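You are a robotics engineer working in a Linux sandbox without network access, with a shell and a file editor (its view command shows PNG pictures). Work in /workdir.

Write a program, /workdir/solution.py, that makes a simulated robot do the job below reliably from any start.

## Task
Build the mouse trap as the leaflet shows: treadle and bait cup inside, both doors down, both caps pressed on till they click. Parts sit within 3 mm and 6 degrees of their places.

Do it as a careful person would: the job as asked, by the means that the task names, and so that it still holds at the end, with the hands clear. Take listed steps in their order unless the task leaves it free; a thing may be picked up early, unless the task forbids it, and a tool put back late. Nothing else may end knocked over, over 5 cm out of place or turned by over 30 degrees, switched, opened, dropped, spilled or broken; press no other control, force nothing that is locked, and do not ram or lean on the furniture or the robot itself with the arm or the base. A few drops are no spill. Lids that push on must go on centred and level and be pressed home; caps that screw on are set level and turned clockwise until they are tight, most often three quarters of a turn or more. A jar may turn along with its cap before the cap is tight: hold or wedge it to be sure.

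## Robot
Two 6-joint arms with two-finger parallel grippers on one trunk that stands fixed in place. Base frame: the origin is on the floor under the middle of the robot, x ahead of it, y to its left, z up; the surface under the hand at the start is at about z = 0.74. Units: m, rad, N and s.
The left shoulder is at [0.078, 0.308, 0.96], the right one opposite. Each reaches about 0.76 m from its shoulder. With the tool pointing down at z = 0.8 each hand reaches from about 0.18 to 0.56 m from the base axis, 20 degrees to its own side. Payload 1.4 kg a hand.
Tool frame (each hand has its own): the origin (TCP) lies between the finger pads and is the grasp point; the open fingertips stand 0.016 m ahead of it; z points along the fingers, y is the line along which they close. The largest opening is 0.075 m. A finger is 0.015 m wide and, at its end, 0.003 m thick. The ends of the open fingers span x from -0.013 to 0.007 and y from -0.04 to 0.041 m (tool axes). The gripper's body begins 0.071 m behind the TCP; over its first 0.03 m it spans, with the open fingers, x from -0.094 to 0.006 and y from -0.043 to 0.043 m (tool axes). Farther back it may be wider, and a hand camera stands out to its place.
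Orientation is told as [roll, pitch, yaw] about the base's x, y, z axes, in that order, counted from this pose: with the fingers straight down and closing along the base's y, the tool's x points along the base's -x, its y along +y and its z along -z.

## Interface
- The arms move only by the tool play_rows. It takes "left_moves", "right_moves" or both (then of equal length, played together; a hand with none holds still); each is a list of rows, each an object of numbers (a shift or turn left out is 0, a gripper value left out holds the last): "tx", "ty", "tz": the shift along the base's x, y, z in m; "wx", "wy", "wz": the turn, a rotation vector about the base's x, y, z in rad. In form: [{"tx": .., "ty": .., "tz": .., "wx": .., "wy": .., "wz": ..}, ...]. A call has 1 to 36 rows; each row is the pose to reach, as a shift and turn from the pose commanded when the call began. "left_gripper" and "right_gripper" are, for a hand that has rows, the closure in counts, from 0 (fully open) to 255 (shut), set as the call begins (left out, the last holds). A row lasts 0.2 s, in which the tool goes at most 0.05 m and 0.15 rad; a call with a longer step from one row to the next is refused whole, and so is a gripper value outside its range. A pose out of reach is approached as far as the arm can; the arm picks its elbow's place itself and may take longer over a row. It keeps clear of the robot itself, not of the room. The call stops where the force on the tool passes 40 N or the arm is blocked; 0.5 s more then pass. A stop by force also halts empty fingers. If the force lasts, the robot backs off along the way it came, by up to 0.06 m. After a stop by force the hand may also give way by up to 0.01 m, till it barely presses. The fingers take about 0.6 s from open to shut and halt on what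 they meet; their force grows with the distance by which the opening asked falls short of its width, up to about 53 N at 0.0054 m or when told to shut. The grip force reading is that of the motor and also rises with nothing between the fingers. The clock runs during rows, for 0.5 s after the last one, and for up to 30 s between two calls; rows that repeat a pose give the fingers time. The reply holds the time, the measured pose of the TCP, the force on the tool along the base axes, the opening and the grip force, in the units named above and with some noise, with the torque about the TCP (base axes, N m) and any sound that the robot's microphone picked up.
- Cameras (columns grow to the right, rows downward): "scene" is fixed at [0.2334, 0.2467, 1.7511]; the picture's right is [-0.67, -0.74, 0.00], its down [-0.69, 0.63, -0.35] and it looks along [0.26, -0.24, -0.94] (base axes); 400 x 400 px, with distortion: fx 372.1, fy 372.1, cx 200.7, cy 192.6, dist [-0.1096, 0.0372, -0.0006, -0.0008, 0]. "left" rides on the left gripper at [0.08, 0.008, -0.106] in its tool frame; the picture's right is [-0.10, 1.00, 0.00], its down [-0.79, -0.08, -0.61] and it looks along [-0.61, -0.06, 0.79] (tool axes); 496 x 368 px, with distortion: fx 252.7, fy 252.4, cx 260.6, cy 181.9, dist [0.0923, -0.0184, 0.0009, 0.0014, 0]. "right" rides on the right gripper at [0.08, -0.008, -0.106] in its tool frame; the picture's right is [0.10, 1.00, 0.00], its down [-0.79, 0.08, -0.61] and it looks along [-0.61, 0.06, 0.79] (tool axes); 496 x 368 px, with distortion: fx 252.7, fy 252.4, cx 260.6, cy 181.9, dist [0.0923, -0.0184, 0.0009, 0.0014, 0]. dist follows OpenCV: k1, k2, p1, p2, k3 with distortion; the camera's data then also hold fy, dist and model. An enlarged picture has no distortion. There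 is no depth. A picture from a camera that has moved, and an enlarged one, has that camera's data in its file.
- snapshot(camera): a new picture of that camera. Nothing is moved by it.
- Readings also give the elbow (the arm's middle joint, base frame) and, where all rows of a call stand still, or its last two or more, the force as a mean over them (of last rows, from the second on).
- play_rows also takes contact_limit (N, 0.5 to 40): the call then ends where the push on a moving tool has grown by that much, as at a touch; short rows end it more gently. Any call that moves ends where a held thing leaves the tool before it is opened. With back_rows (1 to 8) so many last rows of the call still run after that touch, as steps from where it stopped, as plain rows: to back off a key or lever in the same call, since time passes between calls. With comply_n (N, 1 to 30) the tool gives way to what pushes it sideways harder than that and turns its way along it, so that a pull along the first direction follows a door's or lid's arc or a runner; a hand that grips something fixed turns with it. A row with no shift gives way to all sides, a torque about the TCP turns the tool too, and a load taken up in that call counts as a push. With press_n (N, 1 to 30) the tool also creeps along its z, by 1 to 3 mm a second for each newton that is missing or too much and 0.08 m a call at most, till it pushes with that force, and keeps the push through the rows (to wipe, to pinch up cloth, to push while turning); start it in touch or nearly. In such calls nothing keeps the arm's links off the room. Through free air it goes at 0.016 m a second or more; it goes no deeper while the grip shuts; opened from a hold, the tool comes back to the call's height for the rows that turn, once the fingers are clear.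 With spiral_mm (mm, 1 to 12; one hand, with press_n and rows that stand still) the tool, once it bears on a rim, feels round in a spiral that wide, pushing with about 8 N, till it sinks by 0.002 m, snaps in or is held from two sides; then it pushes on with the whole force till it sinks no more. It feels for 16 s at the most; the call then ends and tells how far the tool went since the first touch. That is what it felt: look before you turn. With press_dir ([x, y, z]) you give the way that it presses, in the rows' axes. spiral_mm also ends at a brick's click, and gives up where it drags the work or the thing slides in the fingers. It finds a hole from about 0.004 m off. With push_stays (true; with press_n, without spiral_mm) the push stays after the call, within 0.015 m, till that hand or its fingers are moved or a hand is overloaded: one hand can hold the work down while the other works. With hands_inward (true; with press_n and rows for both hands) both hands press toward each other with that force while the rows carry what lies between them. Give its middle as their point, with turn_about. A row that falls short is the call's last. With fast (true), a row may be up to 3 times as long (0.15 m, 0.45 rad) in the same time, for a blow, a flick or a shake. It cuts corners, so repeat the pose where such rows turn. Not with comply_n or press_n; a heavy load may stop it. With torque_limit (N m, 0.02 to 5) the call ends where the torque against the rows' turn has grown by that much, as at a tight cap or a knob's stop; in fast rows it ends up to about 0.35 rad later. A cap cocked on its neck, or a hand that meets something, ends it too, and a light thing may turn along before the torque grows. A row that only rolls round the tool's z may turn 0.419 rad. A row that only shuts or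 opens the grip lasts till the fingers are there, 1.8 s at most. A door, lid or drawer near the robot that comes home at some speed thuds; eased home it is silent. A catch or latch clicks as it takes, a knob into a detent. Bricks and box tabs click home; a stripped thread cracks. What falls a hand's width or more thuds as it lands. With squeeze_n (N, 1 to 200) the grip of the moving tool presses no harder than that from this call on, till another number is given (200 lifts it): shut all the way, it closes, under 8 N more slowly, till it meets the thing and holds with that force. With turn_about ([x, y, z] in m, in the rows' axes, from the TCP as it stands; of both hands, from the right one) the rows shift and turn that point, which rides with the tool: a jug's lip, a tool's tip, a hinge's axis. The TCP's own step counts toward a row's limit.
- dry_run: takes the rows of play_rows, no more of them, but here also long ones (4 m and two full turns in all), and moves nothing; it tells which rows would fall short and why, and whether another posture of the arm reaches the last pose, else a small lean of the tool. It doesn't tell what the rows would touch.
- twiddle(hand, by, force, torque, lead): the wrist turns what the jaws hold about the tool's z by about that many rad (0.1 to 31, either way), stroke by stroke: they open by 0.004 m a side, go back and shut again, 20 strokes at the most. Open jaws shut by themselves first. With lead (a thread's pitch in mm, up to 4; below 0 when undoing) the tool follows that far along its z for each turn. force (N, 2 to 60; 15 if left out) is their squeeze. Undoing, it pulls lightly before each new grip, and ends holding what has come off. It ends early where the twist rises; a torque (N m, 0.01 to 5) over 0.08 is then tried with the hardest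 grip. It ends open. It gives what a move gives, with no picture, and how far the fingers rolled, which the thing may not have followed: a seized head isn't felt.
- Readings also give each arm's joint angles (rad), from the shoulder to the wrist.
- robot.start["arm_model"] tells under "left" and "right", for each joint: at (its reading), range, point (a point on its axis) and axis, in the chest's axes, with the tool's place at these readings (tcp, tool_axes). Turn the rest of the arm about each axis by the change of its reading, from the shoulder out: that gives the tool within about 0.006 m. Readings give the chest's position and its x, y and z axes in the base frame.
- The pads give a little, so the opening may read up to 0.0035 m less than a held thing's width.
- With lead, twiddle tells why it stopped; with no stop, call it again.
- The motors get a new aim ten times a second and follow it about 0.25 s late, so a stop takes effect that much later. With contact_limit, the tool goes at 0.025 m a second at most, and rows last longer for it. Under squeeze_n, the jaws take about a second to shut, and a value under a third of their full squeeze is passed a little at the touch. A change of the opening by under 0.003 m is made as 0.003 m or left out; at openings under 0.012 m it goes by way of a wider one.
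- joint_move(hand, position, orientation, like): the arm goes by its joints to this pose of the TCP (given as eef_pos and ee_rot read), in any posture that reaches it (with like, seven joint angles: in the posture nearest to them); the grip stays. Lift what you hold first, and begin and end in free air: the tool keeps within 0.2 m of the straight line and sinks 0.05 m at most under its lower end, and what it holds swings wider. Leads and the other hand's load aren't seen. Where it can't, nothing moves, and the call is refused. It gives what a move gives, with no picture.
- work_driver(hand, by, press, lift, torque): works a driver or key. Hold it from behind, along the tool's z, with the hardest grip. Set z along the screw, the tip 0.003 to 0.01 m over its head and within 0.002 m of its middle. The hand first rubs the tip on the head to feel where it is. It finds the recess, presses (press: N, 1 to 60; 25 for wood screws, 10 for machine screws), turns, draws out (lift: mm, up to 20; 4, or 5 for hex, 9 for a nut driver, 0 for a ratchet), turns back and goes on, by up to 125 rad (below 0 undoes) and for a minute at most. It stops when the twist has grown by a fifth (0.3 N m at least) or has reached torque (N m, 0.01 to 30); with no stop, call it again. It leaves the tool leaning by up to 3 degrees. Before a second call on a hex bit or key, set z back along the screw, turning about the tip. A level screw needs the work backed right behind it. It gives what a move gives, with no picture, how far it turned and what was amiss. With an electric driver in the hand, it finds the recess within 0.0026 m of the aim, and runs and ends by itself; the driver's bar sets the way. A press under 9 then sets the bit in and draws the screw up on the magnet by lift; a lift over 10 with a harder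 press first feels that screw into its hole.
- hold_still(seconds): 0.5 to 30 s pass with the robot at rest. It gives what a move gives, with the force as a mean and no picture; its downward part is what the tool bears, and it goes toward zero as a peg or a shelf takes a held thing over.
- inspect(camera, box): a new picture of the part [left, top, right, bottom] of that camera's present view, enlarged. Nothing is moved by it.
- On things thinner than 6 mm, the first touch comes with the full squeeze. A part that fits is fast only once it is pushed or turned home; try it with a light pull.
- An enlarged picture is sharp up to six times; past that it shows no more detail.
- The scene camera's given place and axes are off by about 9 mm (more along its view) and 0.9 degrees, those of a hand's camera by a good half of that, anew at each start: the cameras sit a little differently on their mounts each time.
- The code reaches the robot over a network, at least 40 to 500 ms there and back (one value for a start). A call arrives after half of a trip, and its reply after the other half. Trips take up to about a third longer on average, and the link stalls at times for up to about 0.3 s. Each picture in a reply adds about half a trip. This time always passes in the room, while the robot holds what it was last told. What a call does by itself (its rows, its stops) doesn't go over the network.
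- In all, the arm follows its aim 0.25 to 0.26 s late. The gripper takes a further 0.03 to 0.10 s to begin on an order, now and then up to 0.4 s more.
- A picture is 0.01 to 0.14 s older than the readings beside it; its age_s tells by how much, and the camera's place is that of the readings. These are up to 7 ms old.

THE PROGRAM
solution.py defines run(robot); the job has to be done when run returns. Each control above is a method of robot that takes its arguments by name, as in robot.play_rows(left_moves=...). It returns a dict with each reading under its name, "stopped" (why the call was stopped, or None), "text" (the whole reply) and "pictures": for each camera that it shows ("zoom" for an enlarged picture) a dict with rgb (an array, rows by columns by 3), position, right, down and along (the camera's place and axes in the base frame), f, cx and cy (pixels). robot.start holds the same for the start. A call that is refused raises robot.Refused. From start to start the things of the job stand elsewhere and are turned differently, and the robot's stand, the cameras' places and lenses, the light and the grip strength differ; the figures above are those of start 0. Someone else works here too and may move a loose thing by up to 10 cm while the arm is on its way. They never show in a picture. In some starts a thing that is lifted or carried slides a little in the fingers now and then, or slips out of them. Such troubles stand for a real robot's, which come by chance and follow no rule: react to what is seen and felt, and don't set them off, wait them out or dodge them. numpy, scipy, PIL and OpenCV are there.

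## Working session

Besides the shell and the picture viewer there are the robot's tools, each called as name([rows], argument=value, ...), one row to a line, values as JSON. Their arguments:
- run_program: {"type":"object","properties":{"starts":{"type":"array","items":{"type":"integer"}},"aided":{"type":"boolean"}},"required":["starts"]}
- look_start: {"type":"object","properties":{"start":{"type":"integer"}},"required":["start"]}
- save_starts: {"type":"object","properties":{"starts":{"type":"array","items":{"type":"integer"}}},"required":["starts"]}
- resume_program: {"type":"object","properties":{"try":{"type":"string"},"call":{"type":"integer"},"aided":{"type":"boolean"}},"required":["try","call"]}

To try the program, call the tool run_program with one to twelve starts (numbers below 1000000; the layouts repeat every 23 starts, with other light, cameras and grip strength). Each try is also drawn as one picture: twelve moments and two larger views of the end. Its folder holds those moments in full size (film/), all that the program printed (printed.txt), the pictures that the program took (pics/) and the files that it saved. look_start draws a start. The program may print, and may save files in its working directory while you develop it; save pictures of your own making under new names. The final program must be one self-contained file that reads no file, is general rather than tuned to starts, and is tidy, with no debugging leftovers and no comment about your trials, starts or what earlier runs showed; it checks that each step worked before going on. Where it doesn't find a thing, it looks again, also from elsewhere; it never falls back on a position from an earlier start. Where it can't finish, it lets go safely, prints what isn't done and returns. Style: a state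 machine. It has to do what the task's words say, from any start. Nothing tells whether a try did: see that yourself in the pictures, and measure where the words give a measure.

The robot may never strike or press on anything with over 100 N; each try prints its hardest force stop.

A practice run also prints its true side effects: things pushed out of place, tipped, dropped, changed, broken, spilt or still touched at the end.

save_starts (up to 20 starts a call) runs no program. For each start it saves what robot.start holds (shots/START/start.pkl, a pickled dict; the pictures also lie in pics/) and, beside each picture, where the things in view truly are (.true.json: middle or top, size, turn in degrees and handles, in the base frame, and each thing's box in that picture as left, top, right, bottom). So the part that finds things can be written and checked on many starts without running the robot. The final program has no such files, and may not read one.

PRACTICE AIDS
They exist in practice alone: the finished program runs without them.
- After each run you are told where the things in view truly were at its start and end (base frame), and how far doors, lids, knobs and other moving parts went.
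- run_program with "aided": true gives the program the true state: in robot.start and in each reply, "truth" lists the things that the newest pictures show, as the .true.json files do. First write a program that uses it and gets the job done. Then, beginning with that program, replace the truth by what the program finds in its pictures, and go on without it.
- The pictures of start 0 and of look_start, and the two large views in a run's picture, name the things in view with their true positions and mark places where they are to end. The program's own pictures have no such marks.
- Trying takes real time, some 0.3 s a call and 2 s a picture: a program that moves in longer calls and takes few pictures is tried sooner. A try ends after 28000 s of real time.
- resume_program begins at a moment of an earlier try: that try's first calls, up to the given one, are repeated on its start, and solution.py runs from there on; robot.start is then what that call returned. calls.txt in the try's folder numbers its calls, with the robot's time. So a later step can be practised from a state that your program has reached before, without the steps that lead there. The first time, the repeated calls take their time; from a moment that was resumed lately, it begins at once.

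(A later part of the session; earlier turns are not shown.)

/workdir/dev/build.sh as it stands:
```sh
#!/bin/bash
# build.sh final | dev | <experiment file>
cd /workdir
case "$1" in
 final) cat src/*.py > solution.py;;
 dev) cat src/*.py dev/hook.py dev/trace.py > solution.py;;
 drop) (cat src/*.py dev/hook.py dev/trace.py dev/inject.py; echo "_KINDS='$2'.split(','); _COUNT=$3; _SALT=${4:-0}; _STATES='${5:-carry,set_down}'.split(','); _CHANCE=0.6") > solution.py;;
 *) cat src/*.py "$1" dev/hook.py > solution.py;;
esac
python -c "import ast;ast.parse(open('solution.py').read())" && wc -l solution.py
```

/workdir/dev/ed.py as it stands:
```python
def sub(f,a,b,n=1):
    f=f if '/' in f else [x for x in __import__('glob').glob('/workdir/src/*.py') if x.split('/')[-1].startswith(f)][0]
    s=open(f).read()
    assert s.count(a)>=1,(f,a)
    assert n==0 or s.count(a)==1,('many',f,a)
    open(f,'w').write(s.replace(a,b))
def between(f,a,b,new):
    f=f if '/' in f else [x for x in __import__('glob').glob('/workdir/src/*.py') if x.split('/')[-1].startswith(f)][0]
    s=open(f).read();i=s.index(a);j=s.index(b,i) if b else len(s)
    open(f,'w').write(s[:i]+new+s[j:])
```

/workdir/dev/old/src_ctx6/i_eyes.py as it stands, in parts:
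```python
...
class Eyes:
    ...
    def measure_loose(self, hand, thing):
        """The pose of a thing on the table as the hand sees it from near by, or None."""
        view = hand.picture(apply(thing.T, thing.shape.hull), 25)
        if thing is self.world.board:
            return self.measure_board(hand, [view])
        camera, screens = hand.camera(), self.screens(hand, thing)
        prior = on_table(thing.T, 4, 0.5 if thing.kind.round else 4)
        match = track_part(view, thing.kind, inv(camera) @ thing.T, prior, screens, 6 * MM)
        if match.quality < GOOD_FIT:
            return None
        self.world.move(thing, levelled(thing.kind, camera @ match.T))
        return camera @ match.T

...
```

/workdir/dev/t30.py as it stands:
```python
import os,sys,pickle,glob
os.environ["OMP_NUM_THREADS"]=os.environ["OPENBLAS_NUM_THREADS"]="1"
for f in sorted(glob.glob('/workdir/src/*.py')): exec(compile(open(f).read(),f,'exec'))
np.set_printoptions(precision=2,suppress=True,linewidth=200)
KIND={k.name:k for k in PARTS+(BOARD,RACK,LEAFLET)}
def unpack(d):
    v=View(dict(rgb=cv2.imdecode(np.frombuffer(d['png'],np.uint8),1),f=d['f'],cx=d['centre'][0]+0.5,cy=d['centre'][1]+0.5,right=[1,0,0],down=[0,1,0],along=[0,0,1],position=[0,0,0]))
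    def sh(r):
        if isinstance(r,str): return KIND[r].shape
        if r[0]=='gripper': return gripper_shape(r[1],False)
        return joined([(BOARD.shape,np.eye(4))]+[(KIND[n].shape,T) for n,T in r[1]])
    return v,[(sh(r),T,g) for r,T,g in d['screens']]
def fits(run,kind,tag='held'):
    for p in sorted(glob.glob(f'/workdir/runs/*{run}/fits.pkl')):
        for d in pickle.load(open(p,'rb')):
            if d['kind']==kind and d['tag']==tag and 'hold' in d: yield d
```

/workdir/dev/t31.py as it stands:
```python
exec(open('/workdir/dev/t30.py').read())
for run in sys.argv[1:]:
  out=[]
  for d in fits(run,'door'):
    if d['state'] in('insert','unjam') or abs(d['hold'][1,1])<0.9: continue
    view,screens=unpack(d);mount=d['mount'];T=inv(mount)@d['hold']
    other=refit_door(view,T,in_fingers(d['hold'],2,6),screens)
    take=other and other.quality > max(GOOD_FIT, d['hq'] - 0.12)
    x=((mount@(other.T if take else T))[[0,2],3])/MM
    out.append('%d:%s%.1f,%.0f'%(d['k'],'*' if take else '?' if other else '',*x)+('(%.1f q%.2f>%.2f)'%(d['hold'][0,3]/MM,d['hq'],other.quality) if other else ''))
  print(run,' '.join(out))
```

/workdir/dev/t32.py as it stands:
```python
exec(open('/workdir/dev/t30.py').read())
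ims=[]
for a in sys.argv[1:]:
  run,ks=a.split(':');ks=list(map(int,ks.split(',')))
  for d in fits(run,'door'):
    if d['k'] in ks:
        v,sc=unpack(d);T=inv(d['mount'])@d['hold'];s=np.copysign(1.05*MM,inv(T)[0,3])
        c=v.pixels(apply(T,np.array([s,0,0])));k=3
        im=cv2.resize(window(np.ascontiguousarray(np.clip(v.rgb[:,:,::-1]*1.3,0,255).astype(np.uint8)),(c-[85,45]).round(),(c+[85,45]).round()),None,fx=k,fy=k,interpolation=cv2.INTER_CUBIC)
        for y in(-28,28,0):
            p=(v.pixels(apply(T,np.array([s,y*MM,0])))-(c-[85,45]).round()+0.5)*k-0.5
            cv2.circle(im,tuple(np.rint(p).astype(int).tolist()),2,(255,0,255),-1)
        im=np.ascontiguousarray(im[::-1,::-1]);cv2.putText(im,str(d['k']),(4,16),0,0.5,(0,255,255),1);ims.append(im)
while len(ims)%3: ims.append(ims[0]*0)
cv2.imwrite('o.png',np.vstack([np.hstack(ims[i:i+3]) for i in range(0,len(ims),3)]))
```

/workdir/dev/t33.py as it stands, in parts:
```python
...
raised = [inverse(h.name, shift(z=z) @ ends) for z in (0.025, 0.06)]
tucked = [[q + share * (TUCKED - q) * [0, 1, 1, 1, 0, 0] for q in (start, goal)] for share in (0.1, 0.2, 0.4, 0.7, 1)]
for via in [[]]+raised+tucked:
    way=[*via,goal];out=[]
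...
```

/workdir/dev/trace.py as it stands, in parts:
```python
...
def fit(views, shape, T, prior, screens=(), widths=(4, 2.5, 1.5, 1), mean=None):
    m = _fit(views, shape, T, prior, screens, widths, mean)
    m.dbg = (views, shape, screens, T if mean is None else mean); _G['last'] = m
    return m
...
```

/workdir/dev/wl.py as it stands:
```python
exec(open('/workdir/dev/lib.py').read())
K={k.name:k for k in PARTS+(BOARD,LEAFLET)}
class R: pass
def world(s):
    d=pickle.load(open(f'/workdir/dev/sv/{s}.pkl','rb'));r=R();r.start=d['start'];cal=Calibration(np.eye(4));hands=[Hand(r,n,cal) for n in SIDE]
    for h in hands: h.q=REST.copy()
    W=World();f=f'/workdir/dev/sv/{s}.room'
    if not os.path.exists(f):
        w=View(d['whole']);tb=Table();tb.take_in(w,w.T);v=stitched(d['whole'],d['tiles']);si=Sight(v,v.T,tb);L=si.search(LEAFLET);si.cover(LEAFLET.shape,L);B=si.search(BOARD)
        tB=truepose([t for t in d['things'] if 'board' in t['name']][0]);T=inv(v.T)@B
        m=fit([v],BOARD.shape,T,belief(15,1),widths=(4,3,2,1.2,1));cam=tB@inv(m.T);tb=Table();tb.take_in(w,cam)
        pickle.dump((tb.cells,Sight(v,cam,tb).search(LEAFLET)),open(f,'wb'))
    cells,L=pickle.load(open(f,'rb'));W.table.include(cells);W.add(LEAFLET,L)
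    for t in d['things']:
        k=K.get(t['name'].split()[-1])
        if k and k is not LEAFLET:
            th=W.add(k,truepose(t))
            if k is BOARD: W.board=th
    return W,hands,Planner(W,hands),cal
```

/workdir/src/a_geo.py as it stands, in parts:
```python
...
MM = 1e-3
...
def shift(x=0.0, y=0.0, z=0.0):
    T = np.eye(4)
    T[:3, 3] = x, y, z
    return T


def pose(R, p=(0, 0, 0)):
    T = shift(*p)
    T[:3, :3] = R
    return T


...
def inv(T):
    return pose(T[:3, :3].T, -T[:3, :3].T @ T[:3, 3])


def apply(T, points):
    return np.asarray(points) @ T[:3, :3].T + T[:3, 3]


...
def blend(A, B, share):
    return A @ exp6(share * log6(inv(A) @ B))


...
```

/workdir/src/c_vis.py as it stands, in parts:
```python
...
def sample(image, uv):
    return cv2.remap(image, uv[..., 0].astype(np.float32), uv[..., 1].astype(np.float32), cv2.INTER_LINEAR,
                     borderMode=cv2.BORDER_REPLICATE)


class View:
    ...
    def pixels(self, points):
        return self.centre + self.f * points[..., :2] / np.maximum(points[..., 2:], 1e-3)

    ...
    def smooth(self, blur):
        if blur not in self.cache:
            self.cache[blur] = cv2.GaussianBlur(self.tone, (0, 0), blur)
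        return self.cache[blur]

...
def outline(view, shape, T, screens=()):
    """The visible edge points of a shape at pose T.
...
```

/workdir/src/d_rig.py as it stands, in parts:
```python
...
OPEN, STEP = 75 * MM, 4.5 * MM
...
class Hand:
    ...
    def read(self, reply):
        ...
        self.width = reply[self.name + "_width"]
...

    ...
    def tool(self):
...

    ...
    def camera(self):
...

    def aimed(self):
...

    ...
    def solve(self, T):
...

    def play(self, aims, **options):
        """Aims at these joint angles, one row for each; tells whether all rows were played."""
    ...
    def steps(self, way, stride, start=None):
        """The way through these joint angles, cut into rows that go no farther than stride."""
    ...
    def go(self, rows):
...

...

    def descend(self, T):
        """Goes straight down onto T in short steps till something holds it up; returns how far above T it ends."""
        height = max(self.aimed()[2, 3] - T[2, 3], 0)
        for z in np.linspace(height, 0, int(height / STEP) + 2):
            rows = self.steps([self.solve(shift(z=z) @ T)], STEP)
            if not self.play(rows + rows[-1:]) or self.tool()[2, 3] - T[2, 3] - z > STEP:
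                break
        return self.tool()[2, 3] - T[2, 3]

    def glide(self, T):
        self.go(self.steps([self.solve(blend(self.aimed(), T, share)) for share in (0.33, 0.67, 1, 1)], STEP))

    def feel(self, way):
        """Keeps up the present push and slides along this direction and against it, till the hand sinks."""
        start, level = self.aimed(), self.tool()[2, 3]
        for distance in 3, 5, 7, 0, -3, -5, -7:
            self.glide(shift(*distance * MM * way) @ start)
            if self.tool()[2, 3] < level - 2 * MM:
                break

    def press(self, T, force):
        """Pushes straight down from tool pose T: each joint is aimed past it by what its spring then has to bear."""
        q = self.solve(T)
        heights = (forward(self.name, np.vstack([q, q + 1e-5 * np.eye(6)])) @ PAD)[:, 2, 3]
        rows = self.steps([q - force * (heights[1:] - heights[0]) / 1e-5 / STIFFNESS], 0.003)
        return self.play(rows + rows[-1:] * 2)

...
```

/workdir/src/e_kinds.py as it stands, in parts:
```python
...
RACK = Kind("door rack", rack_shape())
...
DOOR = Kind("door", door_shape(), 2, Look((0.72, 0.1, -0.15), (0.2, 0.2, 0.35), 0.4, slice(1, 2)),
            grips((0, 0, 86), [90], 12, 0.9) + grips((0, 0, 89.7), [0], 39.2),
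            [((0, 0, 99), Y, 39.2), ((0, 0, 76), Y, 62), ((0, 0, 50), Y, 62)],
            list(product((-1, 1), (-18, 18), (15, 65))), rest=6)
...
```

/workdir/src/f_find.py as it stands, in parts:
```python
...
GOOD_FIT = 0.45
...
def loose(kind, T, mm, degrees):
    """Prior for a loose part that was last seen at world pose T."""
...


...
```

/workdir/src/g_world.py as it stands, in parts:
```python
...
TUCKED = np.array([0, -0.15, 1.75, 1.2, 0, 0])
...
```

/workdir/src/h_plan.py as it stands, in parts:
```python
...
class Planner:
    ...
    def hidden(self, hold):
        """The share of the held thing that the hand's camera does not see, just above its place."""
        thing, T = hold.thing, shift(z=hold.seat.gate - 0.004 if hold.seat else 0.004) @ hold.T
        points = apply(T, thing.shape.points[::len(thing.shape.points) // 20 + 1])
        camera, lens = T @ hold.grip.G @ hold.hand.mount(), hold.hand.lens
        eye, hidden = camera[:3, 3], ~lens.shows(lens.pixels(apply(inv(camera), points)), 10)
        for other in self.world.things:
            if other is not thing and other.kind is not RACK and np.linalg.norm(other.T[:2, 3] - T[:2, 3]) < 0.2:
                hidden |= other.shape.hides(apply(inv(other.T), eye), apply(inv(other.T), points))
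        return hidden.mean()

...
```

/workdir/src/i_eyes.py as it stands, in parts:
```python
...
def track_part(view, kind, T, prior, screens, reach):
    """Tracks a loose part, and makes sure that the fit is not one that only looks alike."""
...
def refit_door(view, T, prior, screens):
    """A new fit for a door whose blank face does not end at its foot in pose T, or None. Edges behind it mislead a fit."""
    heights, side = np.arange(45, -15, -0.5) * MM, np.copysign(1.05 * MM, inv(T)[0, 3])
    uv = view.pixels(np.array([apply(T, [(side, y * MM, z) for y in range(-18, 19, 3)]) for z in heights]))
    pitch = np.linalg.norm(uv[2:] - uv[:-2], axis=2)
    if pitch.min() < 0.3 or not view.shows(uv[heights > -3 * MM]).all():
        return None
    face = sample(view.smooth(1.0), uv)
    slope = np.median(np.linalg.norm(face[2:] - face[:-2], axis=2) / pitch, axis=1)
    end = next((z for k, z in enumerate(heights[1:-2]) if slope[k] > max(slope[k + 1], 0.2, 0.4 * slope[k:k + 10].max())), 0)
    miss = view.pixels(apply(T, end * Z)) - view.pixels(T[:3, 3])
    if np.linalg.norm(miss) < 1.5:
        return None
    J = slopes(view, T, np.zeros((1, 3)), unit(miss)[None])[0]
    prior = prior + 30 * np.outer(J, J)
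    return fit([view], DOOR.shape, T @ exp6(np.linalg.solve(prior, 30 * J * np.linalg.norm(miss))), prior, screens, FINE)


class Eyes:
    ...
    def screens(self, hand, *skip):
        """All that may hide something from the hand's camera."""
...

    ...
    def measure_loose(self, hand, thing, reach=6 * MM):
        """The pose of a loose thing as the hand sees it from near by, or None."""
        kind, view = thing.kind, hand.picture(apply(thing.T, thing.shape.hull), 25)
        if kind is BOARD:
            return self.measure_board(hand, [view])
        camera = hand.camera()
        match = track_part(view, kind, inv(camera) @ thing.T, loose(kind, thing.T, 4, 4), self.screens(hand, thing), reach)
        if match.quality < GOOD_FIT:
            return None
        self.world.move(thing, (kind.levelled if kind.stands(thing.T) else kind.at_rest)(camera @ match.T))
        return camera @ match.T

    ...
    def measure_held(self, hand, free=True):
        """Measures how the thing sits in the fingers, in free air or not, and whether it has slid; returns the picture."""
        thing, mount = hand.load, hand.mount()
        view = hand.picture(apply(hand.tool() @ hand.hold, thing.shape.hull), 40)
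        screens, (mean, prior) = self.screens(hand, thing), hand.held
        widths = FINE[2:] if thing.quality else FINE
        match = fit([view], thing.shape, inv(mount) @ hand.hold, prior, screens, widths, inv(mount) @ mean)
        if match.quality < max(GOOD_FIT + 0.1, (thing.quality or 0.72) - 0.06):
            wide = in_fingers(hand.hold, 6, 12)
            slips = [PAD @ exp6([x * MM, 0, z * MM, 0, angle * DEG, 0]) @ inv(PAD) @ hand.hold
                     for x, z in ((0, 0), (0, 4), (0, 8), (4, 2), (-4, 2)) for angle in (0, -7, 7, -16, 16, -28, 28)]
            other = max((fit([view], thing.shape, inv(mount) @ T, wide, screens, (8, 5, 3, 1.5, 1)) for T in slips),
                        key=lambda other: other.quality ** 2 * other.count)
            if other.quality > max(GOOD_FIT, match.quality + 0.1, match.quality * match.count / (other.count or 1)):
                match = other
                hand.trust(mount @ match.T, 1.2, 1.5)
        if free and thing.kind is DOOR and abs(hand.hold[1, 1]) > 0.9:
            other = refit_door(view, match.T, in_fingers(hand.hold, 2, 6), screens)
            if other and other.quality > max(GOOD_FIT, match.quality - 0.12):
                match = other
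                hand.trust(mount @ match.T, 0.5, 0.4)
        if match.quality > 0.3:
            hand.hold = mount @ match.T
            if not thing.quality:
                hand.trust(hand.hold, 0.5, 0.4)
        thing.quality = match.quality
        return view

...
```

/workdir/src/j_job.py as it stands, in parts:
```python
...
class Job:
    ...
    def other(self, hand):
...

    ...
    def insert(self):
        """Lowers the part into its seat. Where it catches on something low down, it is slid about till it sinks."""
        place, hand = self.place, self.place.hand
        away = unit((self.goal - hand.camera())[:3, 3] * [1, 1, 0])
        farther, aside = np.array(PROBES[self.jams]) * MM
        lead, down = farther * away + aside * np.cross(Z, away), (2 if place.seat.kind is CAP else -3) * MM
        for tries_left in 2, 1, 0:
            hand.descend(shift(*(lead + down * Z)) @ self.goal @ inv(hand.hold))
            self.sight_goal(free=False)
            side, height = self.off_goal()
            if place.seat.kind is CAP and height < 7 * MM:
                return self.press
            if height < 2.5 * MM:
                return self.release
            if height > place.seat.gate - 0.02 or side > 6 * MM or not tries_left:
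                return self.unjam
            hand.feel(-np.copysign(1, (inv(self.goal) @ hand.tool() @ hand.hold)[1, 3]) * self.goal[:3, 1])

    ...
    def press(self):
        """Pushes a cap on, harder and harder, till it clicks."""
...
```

```bash
cd /workdir/dev; cat > e1.py <<'E'
from ed import *
sub('i', "if other and other.quality > max(GOOD_FIT, match.quality - 0.12):", "if other and other.quality > GOOD_FIT:")
sub('g', '''        tucked = [[q + share * (TUCKED - q) * [0, 1, 1, 1, 0, 0] for q in (start, goal)] for share in (0.1, 0.2, 0.4, 0.7, 1)]
''', '''        tucked = [[q + np.r_[inward, share * (TUCKED - q)[1:4], 0, 0] for q in (start, goal)]
                  for inward in (0, 0.25) for share in (0.1, 0.2, 0.4, 0.7, 1)]
''')
between('d', '    def descend(self, T):', '    def glide(self, T):', '''    def descend(self, T):
        """Goes straight down onto T in short steps till something holds it up; returns how far above T it ends."""
        height, lag, step = max(self.aimed()[2, 3] - T[2, 3], 0), 0, 0
        while True:
            height = max(height - step, 0)
            rows = self.steps([self.solve(shift(z=height) @ T)], STEP + MM)
            whole = self.play(rows + rows[-1:])
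            lag = self.tool()[2, 3] - T[2, 3] - height
            if not whole or not height or lag > STEP:
                return height + lag
            step = min(STEP, STEP + 1.5 * MM - lag)

''')
sub('d', "height, lag, step = max(self.aimed()[2, 3] - T[2, 3], 0), 0, 0", "height, step = max(self.aimed()[2, 3] - T[2, 3], 0), 0")
between('d', '    def feel(self, way):', '    def press(self, T, force):', '''    def feel(self, way):
        """Lifts a little and sets down again, farther and farther along this direction and against it, till it sinks."""
        start, level = self.aimed(), self.tool()[2, 3]
        for distance in 1.5, 3, 4.5, -1.5, -3, -4.5:
            self.glide(shift(z=level - start[2, 3] + 4 * MM) @ self.aimed())
            self.glide(shift(*distance * MM * way) @ self.aimed() @ inv(self.aimed()) @ shift(z=level - start[2, 3] + 4 * MM) @ start)
            self.glide(shift(*distance * MM * way) @ start)
            if self.tool()[2, 3] < level - 2.5 * MM:
                break

''')
between('d', '    def feel(self, way):', '    def press(self, T, force):', '''    def feel(self, way):
        """Lifts a little and sets down again, farther and farther along this direction and against it, till it sinks."""
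        start, level = self.aimed(), self.tool()[2, 3]
        up = shift(z=level - start[2, 3] + 4 * MM)
        for distance in 1.5, 3, 4.5, -1.5, -3, -4.5:
            down = shift(*distance * MM * way) @ start
            self.glide(up @ self.aimed(), up @ down, down)
            if self.tool()[2, 3] < level - 2.5 * MM:
                break

''')
between('d', '    def glide(self, T):', '    def feel(self, way):', '''    def glide(self, *poses):
        """Goes slowly in straight lines through these poses, and waits a moment at each."""
        way = [blend(A, B, share) for A, B in zip([self.aimed(), *poses], poses) for share in (0.33, 0.67, 1, 1)]
        self.go(self.steps([self.solve(T) for T in way], STEP))

''')
sub('j', "Where it catches on something low down, it is slid about till it sinks.", "Where it catches on something low down, it is felt into place.")
sub('h', "if other is not thing and other.kind is not RACK and np.linalg.norm(other.T[:2, 3] - T[:2, 3]) < 0.2:",
 "if other is not thing and (other.kind, thing.kind) != (RACK, DOOR) and np.linalg.norm((other.T - T)[:2, 3]) < 0.2:")
sub('i', '''        """The pose of a loose thing as the hand sees it from near by, or None."""''', '''        """The pose of a loose thing as the hand sees it from near by, or None. What is hidden keeps its last pose."""''')
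sub('i', '''        camera = hand.camera()
        match = track_part(view, kind, inv(camera) @ thing.T, loose(kind, thing.T, 4, 4), self.screens(hand, thing), reach)
''', '''        camera, screens = hand.camera(), self.screens(hand, thing)
        if len(outline(view, kind.shape, inv(camera) @ thing.T, screens)[0]) < 8:
            return thing.T
        match = track_part(view, kind, inv(camera) @ thing.T, loose(kind, thing.T, 4, 4), screens, reach)
''')
E
PYTHONPATH=. python e1.py; cat /tmp/rpall.txt | grep -c calls; python t31.py 035_start75 035_start76 035_start85
```

```text
2
035_start75 
035_start76 118:-1.8,105 120:-1.3,105 121:-1.3,105 123:*-1.2,104(0.2 q0.67>0.60) 125:?7.3,109(7.3 q0.69>0.55) 127:*-1.2,105(7.1 q0.68>0.58) 129:-1.3,104 130:-1.2,104 132:-1.3,105 133:-1.0,105 135:*-1.4,105(0.7 q0.66>0.57) 137:*-1.2,105(1.4 q0.60>0.55) 146:39.7,100 148:39.7,100 149:*41.9,100(39.8 q0.72>0.68) 151:39.9,100 153:39.9,100
035_start85 
```

```bash
cd /workdir/dev; python t32.py 035_start76:149,151,125,123,133,135; python - <<'E'
exec(open('/workdir/dev/t30.py').read())
for d in fits('035_start76','door'):
    if d['k'] in(149,151):
        view,sc=unpack(d);T=inv(d['mount'])@d['hold']
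        heights, side = np.arange(45, -15, -0.5) * MM, np.copysign(1.05 * MM, inv(T)[0, 3])
        uv = view.pixels(np.array([apply(T, [(side, y * MM, z) for y in range(-18, 19, 3)]) for z in heights]))
        pitch = np.linalg.norm(uv[2:] - uv[:-2], axis=2)
        face = sample(view.smooth(1.0), uv)
        slope = np.median(np.linalg.norm(face[2:] - face[:-2], axis=2) / pitch, axis=1)
        print(slope[76:105])
print([ (d['k'],d['hold'][1,1].round(2)) for d in fits('035_start75','door')])
E
```

```text
[0.04 0.05 0.04 0.04 0.03 0.04 0.06 0.08 0.08 0.08 0.12 0.22 0.39 0.45 0.35 0.18 0.1  0.49 1.12 1.72 1.8  1.27 0.7  0.34 0.17 0.12 0.05 0.24 0.7 ]
[0.04 0.04 0.04 0.05 0.13 0.26 0.35 0.3  0.23 0.23 0.5  1.18 1.94 2.15 1.65 0.87 0.32 0.13 0.12 0.15 0.18 0.28 0.36 0.48 0.51 0.41 0.26 0.11 0.46]
[(127, np.float64(-0.0)), (129, np.float64(-0.0)), (130, np.float64(-0.0)), (132, np.float64(-0.0)), (134, np.float64(-0.0)), (136, np.float64(0.0)), (143, np.float64(-0.0)), (145, np.float64(-0.0)), (146, np.float64(-0.0)), (148, np.float64(0.0)), (150, np.float64(-0.0)), (152, np.float64(-0.0)), (154, np.float64(0.0))]
```

View /workdir/dev/o.png

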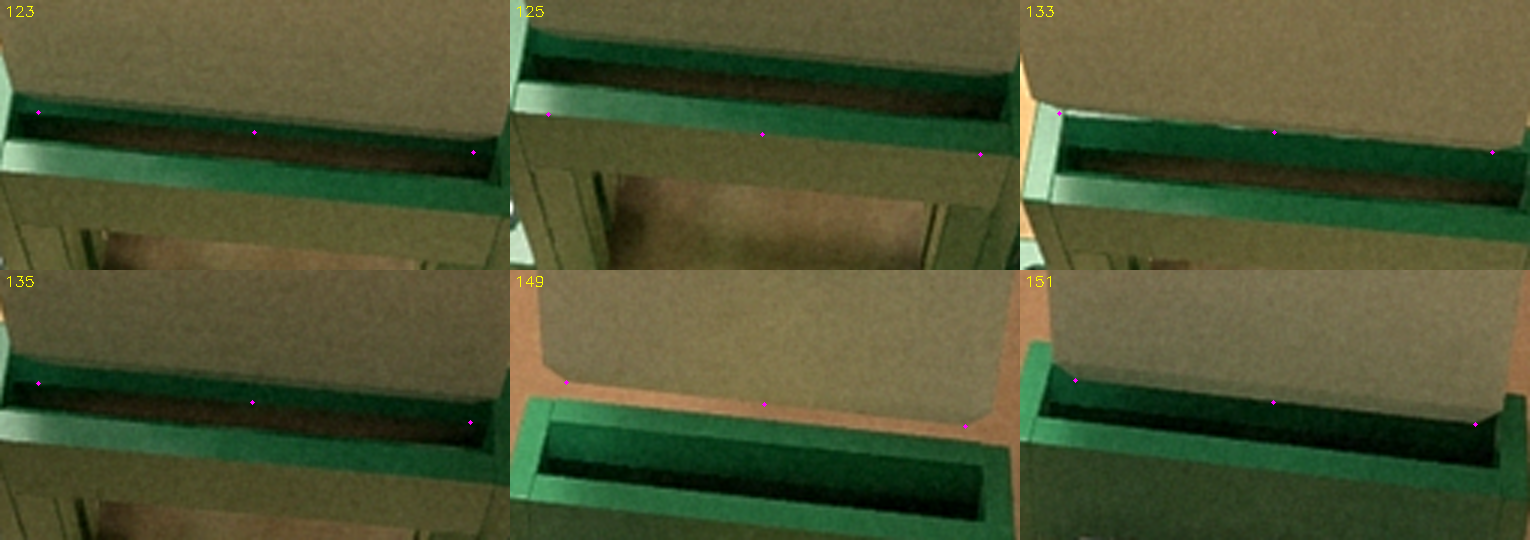

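```bash
cd /workdir/dev; cat > e1.py <<'E'
from ed import *
sub('i', '''    face = sample(view.smooth(1.0), uv)
''', '''    face = sample(view.smooth(1.0), uv) @ (np.eye(3) - 0.2)
''')
sub('i', "max(slope[k + 1], 0.2, 0.4 * slope[k:k + 10].max())", "max(slope[k + 1], 0.18, slope[k:k + 10].max() / 4)")
E
PYTHONPATH=. python e1.py; sed -i 's/max(GOOD_FIT, d\[.hq.\] - 0.12)/GOOD_FIT/' t31.py; python t31.py 035_start74 035_start86 035_start76 035_start85 035_start88 | sed 's/ q0\.[0-9]*>0\.[0-9]*//g'; grep -c calls /tmp/rpall.txt
```

```text
035_start74 122:*-3.1,105(-0.3) 124:*-3.2,106(4.7) 125:*-3.2,106(4.7) 127:*-3.4,107(6.2) 128:*-3.1,106(5.7) 130:*-3.1,107(8.1) 132:*-3.4,106(6.2) 134:*-3.4,106(5.0) 136:*-3.3,106(6.1) 140:*-3.5,106(5.2) 144:*-2.9,107(7.4) 146:*-2.9,106(7.7) 148:*-3.4,106(6.5) 156:*-4.1,106(3.1) 158:*-4.2,107(4.0) 160:*-3.8,107(5.0) 164:*-4.2,108(5.4) 166:*-4.1,107(3.9) 168:*-4.1,106(4.6) 170:*-3.9,107(5.9) 172:*-4.0,107(6.4) 176:*-5.2,109(5.3) 178:*-5.0,108(3.4) 180:*-5.8,110(5.4) 184:*-5.5,109(4.5) 186:*-5.0,109(6.9) 188:*-4.6,107(5.3) 190:*-4.4,108(6.7) 192:*-4.7,108(7.2) 200:*-5.9,109(5.2) 208:*-7.5,109(3.9) 212:*-7.2,109(3.0) 214:*-6.7,108(3.3) 218:-6.9,105 220:-6.6,105 221:-6.5,105 223:*-6.4,105(-5.4) 225:-6.6,105 234:38.4,100 236:38.5,100 237:38.5,100 239:*38.7,100(40.4) 241:38.7,100 243:38.7,100
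035_start86 137:-1.7,108 139:-1.7,109 140:-1.7,109 142:-1.7,109 144:*-1.7,108(-0.4) 146:*-1.5,108(-0.8) 155:39.6,100 157:39.7,100 158:39.7,100 160:39.7,100 162:39.8,100
035_start76 118:-1.8,105 120:-1.3,105 121:-1.3,105 123:*-1.2,104(0.2) 125:*-1.1,105(7.3) 127:*-1.0,106(7.1) 129:-1.3,104 130:-1.2,104 132:-1.3,105 133:-1.0,105 135:*-1.4,105(0.7) 137:*-1.2,105(1.4) 146:39.7,100 148:39.7,100 149:*41.9,100(39.8) 151:39.9,100 153:39.9,100
035_start85 117:40.2,102 119:40.2,102 120:40.2,102 122:*40.3,102(42.0) 124:40.2,102 126:40.2,102
035_start88 
3
```

```bash
cd /workdir/dev; cat > e1.py <<'E'
from ed import *
sub('i', "end = next((z for k, z in enumerate(heights[1:-2]) if slope[k] > max(slope[k + 1], 0.18, slope[k:k + 10].max() / 4)), 0)",
 "end = next((z for z, here, below in zip(heights[1:], slope, slope[1:]) if here > max(below, 0.18)), 0)")
E
PYTHONPATH=. python e1.py; python t31.py 035_start74 035_start86 035_start76 035_start85 035_start88 | sed 's/ q0\.[0-9]*>0\.[0-9]*//g' | sed 's/122:.*218:/218:/'; cat > t34.py <<'E'
exec(open('/workdir/dev/t30.py').read())
for run in sys.argv[1:]:
  out=[]
  for d in fits(run,'door'):
    if d['state'] in('insert','unjam') or abs(d['hold'][1,1])<0.9: continue
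    view,sc=unpack(d);T=inv(d['mount'])@d['hold']
    heights, side = np.arange(45, -15, -0.5) * MM, np.copysign(1.05 * MM, inv(T)[0, 3])
    uv = view.pixels(np.array([apply(T, [(side, y * MM, z) for y in range(-18, 19, 3)]) for z in heights]))
    pitch = np.linalg.norm(uv[2:] - uv[:-2], axis=2)
    face = sample(view.smooth(1.0), uv) @ (np.eye(3) - 0.2)
    slope = np.median(np.linalg.norm(face[2:] - face[:-2], axis=2) / pitch, axis=1)
    pk=[k for k in range(1,len(slope)-1) if slope[k]>max(slope[k-1],slope[k+1])];f=next((k for k in pk if slope[k]>0.18),None)
    out.append('%d:%.2f/%.2f'%(d['k'],max([slope[k] for k in pk if f is None or k<f]+[0]),slope[f] if f else 0))
  print(run,' '.join(out[-24:]))
E
python t34.py 035_start74 035_start86 035_start76 035_start85 035_start88
```

```text
035_start74 218:-6.9,105 220:-6.6,105 221:-6.5,105 223:*-6.4,105(-5.4) 225:-6.6,105 234:38.4,100 236:38.5,100 237:38.5,100 239:*38.7,100(40.4) 241:38.7,100 243:38.7,100
035_start86 137:-1.7,108 139:-1.7,109 140:-1.7,109 142:-1.7,109 144:*-1.7,108(-0.4) 146:*-1.5,108(-0.8) 155:39.6,100 157:39.7,100 158:39.7,100 160:39.7,100 162:39.8,100
035_start76 118:-1.8,105 120:-1.3,105 121:-1.3,105 123:*-1.2,104(0.2) 125:*-1.1,105(7.3) 127:*-1.0,106(7.1) 129:-1.3,104 130:-1.2,104 132:-1.3,105 133:-1.0,105 135:*-1.4,105(0.7) 137:*-1.2,105(1.4) 146:39.7,100 148:39.7,100 149:39.8,100 151:39.9,100 153:*37.7,101(39.9)
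035_start85 117:40.2,102 119:40.2,102 120:40.2,102 122:*40.3,102(42.0) 124:40.2,102 126:40.2,102
035_start88 
035_start74 172:0.03/0.59 176:0.03/0.51 178:0.03/0.53 180:0.03/0.47 184:0.03/0.54 186:0.02/0.55 188:0.02/0.58 190:0.02/0.62 192:0.02/0.55 200:0.02/0.72 208:0.02/0.63 212:0.03/0.50 214:0.03/0.46 218:0.02/0.46 220:0.02/0.36 221:0.02/0.53 223:0.03/0.70 225:0.03/0.55 234:0.02/0.59 236:0.02/0.46 237:0.02/0.54 239:0.15/0.77 241:0.11/0.69 243:0.12/0.81
035_start86 137:0.03/0.33 139:0.03/0.54 140:0.03/0.42 142:0.03/0.55 144:0.04/0.68 146:0.03/0.61 155:0.03/0.85 157:0.03/0.41 158:0.03/0.59 160:0.11/0.76 162:0.13/0.75
035_start76 118:0.04/0.52 120:0.03/0.72 121:0.04/0.55 123:0.05/0.81 125:0.04/0.80 127:0.05/0.75 129:0.04/0.46 130:0.04/0.42 132:0.04/0.48 133:0.03/1.01 135:0.04/0.69 137:0.04/0.75 146:0.06/0.73 148:0.03/0.23 149:0.04/0.25 151:0.15/0.96 153:0.04/0.21
035_start85 117:0.04/0.75 119:0.04/0.56 120:0.04/0.50 122:0.15/0.78 124:0.13/0.79 126:0.13/0.86
035_start88 
```

```bash
cd /workdir/dev; sed -i 's/np.eye(3) - 0.2)/np.eye(3) - 0.27)/; s/slope\[k\]>0.18/slope[k]>0.16/' t34.py; python t34.py 035_start74 035_start86 035_start76 035_start85 035_start88 035_start90
```

```text
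035_start74 172:0.02/0.36 176:0.02/0.34 178:0.02/0.37 180:0.02/0.36 184:0.02/0.32 186:0.02/0.33 188:0.02/0.34 190:0.02/0.32 192:0.02/0.33 200:0.02/0.38 208:0.02/0.36 212:0.02/0.36 214:0.02/0.34 218:0.02/0.28 220:0.01/0.35 221:0.02/0.48 223:0.02/0.50 225:0.02/0.29 234:0.02/0.33 236:0.01/0.32 237:0.02/0.38 239:0.10/0.47 241:0.08/0.52 243:0.08/0.54
035_start86 137:0.02/0.19 139:0.02/0.41 140:0.02/0.42 142:0.03/0.27 144:0.03/0.46 146:0.02/0.36 155:0.02/0.42 157:0.02/0.29 158:0.02/0.51 160:0.08/0.46 162:0.08/0.43
035_start76 118:0.10/0.25 120:0.03/0.63 121:0.03/0.54 123:0.03/0.62 125:0.03/0.66 127:0.03/0.59 129:0.03/0.25 130:0.03/0.25 132:0.03/0.43 133:0.03/0.81 135:0.03/0.58 137:0.03/0.63 146:0.03/0.40 148:0.04/0.18 149:0.03/0.21 151:0.09/0.60 153:0.12/0.64
035_start85 117:0.03/0.39 119:0.03/0.35 120:0.03/0.30 122:0.09/0.59 124:0.03/0.65 126:0.08/0.67
035_start88 
035_start90 
```

```bash
cd /workdir/dev; cat > e1.py <<'E'
from ed import *
sub('i', "max(below, 0.18)", "max(below, 0.145)")
sub('i', "@ (np.eye(3) - 0.2)", "@ (np.eye(3) - 0.27)")
sub('i', '''    """A new fit for a door whose blank face does not end at its foot in pose T, or None. Edges behind it mislead a fit."""''',
'''    """A new fit for a door whose blank face does not end where pose T has its foot, or None.

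    An edge behind the door is easily taken for its foot. The true one is the first change of colour down the face.
    """''')
E
PYTHONPATH=. python e1.py; python t31.py 035_start74 035_start86 035_start76 035_start85 035_start88 035_start90| sed 's/ q0\.[0-9]*>0\.[0-9]*//g' | sed 's/122:.*218:/218:/'; cat t12.py
```

```text
035_start74 218:-6.9,105 220:-6.6,105 221:-6.5,105 223:*-6.4,105(-5.4) 225:-6.6,105 234:38.4,100 236:38.5,100 237:38.5,100 239:*38.7,100(40.4) 241:38.7,100 243:38.7,100
035_start86 137:-1.7,108 139:-1.7,109 140:-1.7,109 142:-1.7,109 144:*-1.7,108(-0.4) 146:*-1.5,108(-0.8) 155:39.6,100 157:39.7,100 158:39.7,100 160:39.7,100 162:39.8,100
035_start76 118:-1.8,105 120:-1.3,105 121:-1.3,105 123:*-1.2,104(0.2) 125:*-1.1,105(7.3) 127:*-1.0,106(7.1) 129:-1.3,104 130:-1.2,104 132:-1.3,105 133:-1.0,105 135:*-1.4,105(0.7) 137:*-1.2,105(1.4) 146:39.7,100 148:39.7,100 149:39.8,100 151:39.9,100 153:39.9,100
035_start85 117:40.2,102 119:40.2,102 120:40.2,102 122:*40.3,102(42.0) 124:40.2,102 126:40.2,102
035_start88 
035_start90 
# offline planner with drops: t12.py KIND N layouts...
exec(open('/workdir/dev/wl.py').read())
kindname,N=sys.argv[1],int(sys.argv[2]);S=[int(a) for a in sys.argv[3:]] or range(23)
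def stable(kind):
    hull=ConvexHull(kind.shape.hull);com=kind.shape.skin.mean(0);out=[]
    eq=np.unique(hull.equations.round(3),axis=0)
    for e in eq:
        foot=com-(e[:3]@com+e[3])*e[:3]
        if (hull.equations[:,:3]@foot+hull.equations[:,3]).max()<3e-4:
            P=kind.shape.hull[np.abs(kind.shape.hull@e[:3]+e[3])<6e-4];P=P-P.mean(0);sv=np.linalg.svd(P)[1] if len(P)>2 else [0,0]
            if sv[1]/np.sqrt(len(P))>0.0019: out.append(-e[:3])
    return out
def rest_pose(kind,xy,rng,W,up=None):
    ups=[u for u in stable(kind) if u[2]<0.9] if kind is not DOOR else [DOOR_LYING[2,:3]]
    if kind is TUNNEL: ups=[Z]
    if kind is GUIDE: ups=[X]
    up=ups[rng.integers(len(ups))] if up is None else up
    R=turn(2,rng.uniform(0,7))@pose(Rotation.align_vectors([Z],[up])[0].as_matrix())
    for r in np.arange(0,0.2,0.004):
        for a in rng.uniform(0,7,6):
            T=laid(kind.shape,shift(xy[0]+r*np.cos(a),xy[1]+r*np.sin(a))@R@shift(*-kind.shape.middle))
            if all(apart(kind.shape,T,o.shape,o.T,0.5*MM) for o in W.things) and min(v.min() for v in W.table.inside(apply(T,kind.shape.hull)))>0.005 and apart(kind.shape,T,TRAP.shape,W.board.T,0.5*MM): return T
def topple(kind,T):
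    if kind is DOOR: return T
    R=toppled(kind.shape,T);com=kind.shape.skin.mean(0);R=shift(*(apply(T,com)-apply(R,com))[:2])@R
    return kind.levelled(R) if R[2,2]>0.95 else R
def step(W,hands,P,cal,drop=None):
    for x in hands: x.q=REST.copy();x.load=None
    mv=P.next_move()
    if not mv: return None
    a,b=mv
    if b.track:
        out=' DRAG:%s%.0f/%d%s'%(a.hand.name[0],np.arccos(-(a.T@a.grip.G)[2,2])/DEG,len(b.track),b.track[-1][:2,3].round(2))+'r%.0f'%(np.arcsin((a.T@a.grip.G)[2,1])/DEG);a.thing.T=b.T;return out
    th=a.thing;h=a.hand;o=[x for x in hands if x is not h][0];o.q=W.parking(o.name)
    rt='';h.width=a.opening
    if W.route(h,h.joints(),a.way[-1],o) is None: rt+='!a'
    h.q=a.way[-5]-cal.error(h.name,a.way[-5]);h.load=th;h.hold=inv(a.grip.after.G);h.width=a.grip.width
    way=W.route(h,a.way[-1],b.way[-1],o);low=None
    if way is None: rt+='!b'
    else:
        low=forward(h.name,W.lowered(h,[*a.upper,*way,*([] if b.seat else b.way[:-6:-1])]))@h.hold
        if not np.isfinite(low).all(): rt+='!nan'
        if W.table.inside(low[:,:3,3])[0].min()<0.01: rt+='!edge'
        if kindname=='none': rt+='h%.0f'%(np.median([lowest(th.shape,T) for T in low])*1000-740)
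    out=' %s:%s%.0f%s%s'%(th.kind.name[:3],h.name[0].upper(),np.arccos(-a.grip.G[2,2])/DEG,'(%.1f,%.1f)'%(a.cost,b.cost) if max(a.cost,b.cost)>2.5 else '',rt)
    th.stand=None
    if drop is not None and th.kind.name==kindname and low is not None:
        W.forget(th);T=rest_pose(th.kind,apply(low[drop.integers(len(low))],th.shape.middle),drop,W);W.add(th.kind,T)
        return out+' DROP[%.2f %.2f up%s]'%(*T[:2,3],T[2,:3].round(0).astype(int))
    if b.swung: out+='~%.0f'%(np.arccos(-b.swung.grip.G[2,2])/DEG);b=b.onward
    if b.seat: W.forget(th); W.build_in(b.seat,b.local)
    else:
        out+='>'
        if th is W.board: th.T=b.T;P.board_moves+=1
        else: th.T=topple(th.kind,b.T)
    return out
def clone(W,hands):
    V=copy(W);V.things=[copy(t) for t in W.things];V.built=dict(W.built)
    m={id(a):b for a,b in zip(W.things,V.things)}
    for t in V.things: t.stand=t.stand and m[id(t.stand)]
    V.board,V.frame=m[id(W.board)],m[id(W.frame)];return V,Planner(V,hands)
def cached(s):
    f=f'/workdir/dev/sv/{s}.{kindname}.state'
    W,hands,P,cal=world(s)
    if os.path.exists(f):
        things,built=pickle.load(open(f,'rb'));W.things=[W.frame];KK={**K,'door rack':RACK}
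        for n,T in things:
            if n!='door rack':
                th=W.add(KK[n],T)
                if n=='board': W.board=th
        for k,T in built: W.build_in(LEAFLET_STEPS[k],T)
        return W,hands,P,cal
    while W.open_seats()[0].kind.name!=kindname:
        if not step(W,hands,P,cal): return None
    pickle.dump(([(t.kind.name,t.T) for t in W.things[1:] if t.kind is not RACK or True],[(LEAFLET_STEPS.index(st),T) for st,T in W.built.items()]),open(f,'wb'))
    return W,hands,P,cal
if __name__=='__main__':
  for s in S:
    t0=time.time()
    if kindname=='none':
        W,hands,P,cal=world(s);out='';n=0
        while W.open_seats() and n<25:
            r=step(W,hands,P,cal);n+=1
            if not r: out+=' STUCK';break
            out+=r
        print(s,'%.0fs'%(time.time()-t0),out,flush=True);continue
    c=cached(s)
    if not c: print(s,'no start');continue
    W0,hands,P0,cal=c
    for k in range(N):
        t0=time.time();W,P=clone(W0,hands);rng=np.random.default_rng(s*100+k);out='';n=0;dropped=False
        which=k%2 if kindname in('door','guide','cap') else 0;nb=len(W.built)
        while W.open_seats() and W.open_seats()[0].kind.name==kindname:
            r=step(W,hands,P,cal,rng if not dropped and len(W.built)-nb==which else None);n+=1
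            if not r or n>9:
                out+=' STUCK';pickle.dump(([(t.kind.name,t.T) for t in W.things[1:]],[(LEAFLET_STEPS.index(st),T) for st,T in W.built.items()]),open(f'/workdir/dev/sv/stuck_{kindname}_{s}_{k}.pkl','wb'));break
            dropped|='DROP' in r;out+=r
        print(s,k,'%.0fs'%(time.time()-t0),out,flush=True)
```

```bash
cd /workdir/dev; pkill -f "for s in" ; pkill -f rp.py; sleep 1; pkill -f rp.py; sleep 1; pgrep -af "rp.py" ; (python t12.py none 0 20 &  python t12.py none 0 15; wait) 2>&1 | cut -c1-400; pgrep -af rp.py
```

```text
15 99s  tre:L12h20> boa:L5h25> tre:L12h101 cup:L0h61 gui:L12h69 gui:L12h33 tun:L12h23 doo:R0h71 doo:R24h62 han:R12h114 cap:L12h102 cap:L12h84
20 109s  boa:L5h20> tre:L12h35 cup:L12h23 gui:L12h19 gui:L36h84 tun:L15h18> tun:L12h30 doo:R24h111 doo:R24h97 han:R0h111 cap:L12h104 cap:R12h61
```

```bash
cd /workdir/dev; for i in 1 2 3 4 5 6; do pkill -f "rp.py 035"; sleep 1; done; pgrep -af "rp.py"; ./build.sh dev
```

```text
3146 solution.py
```

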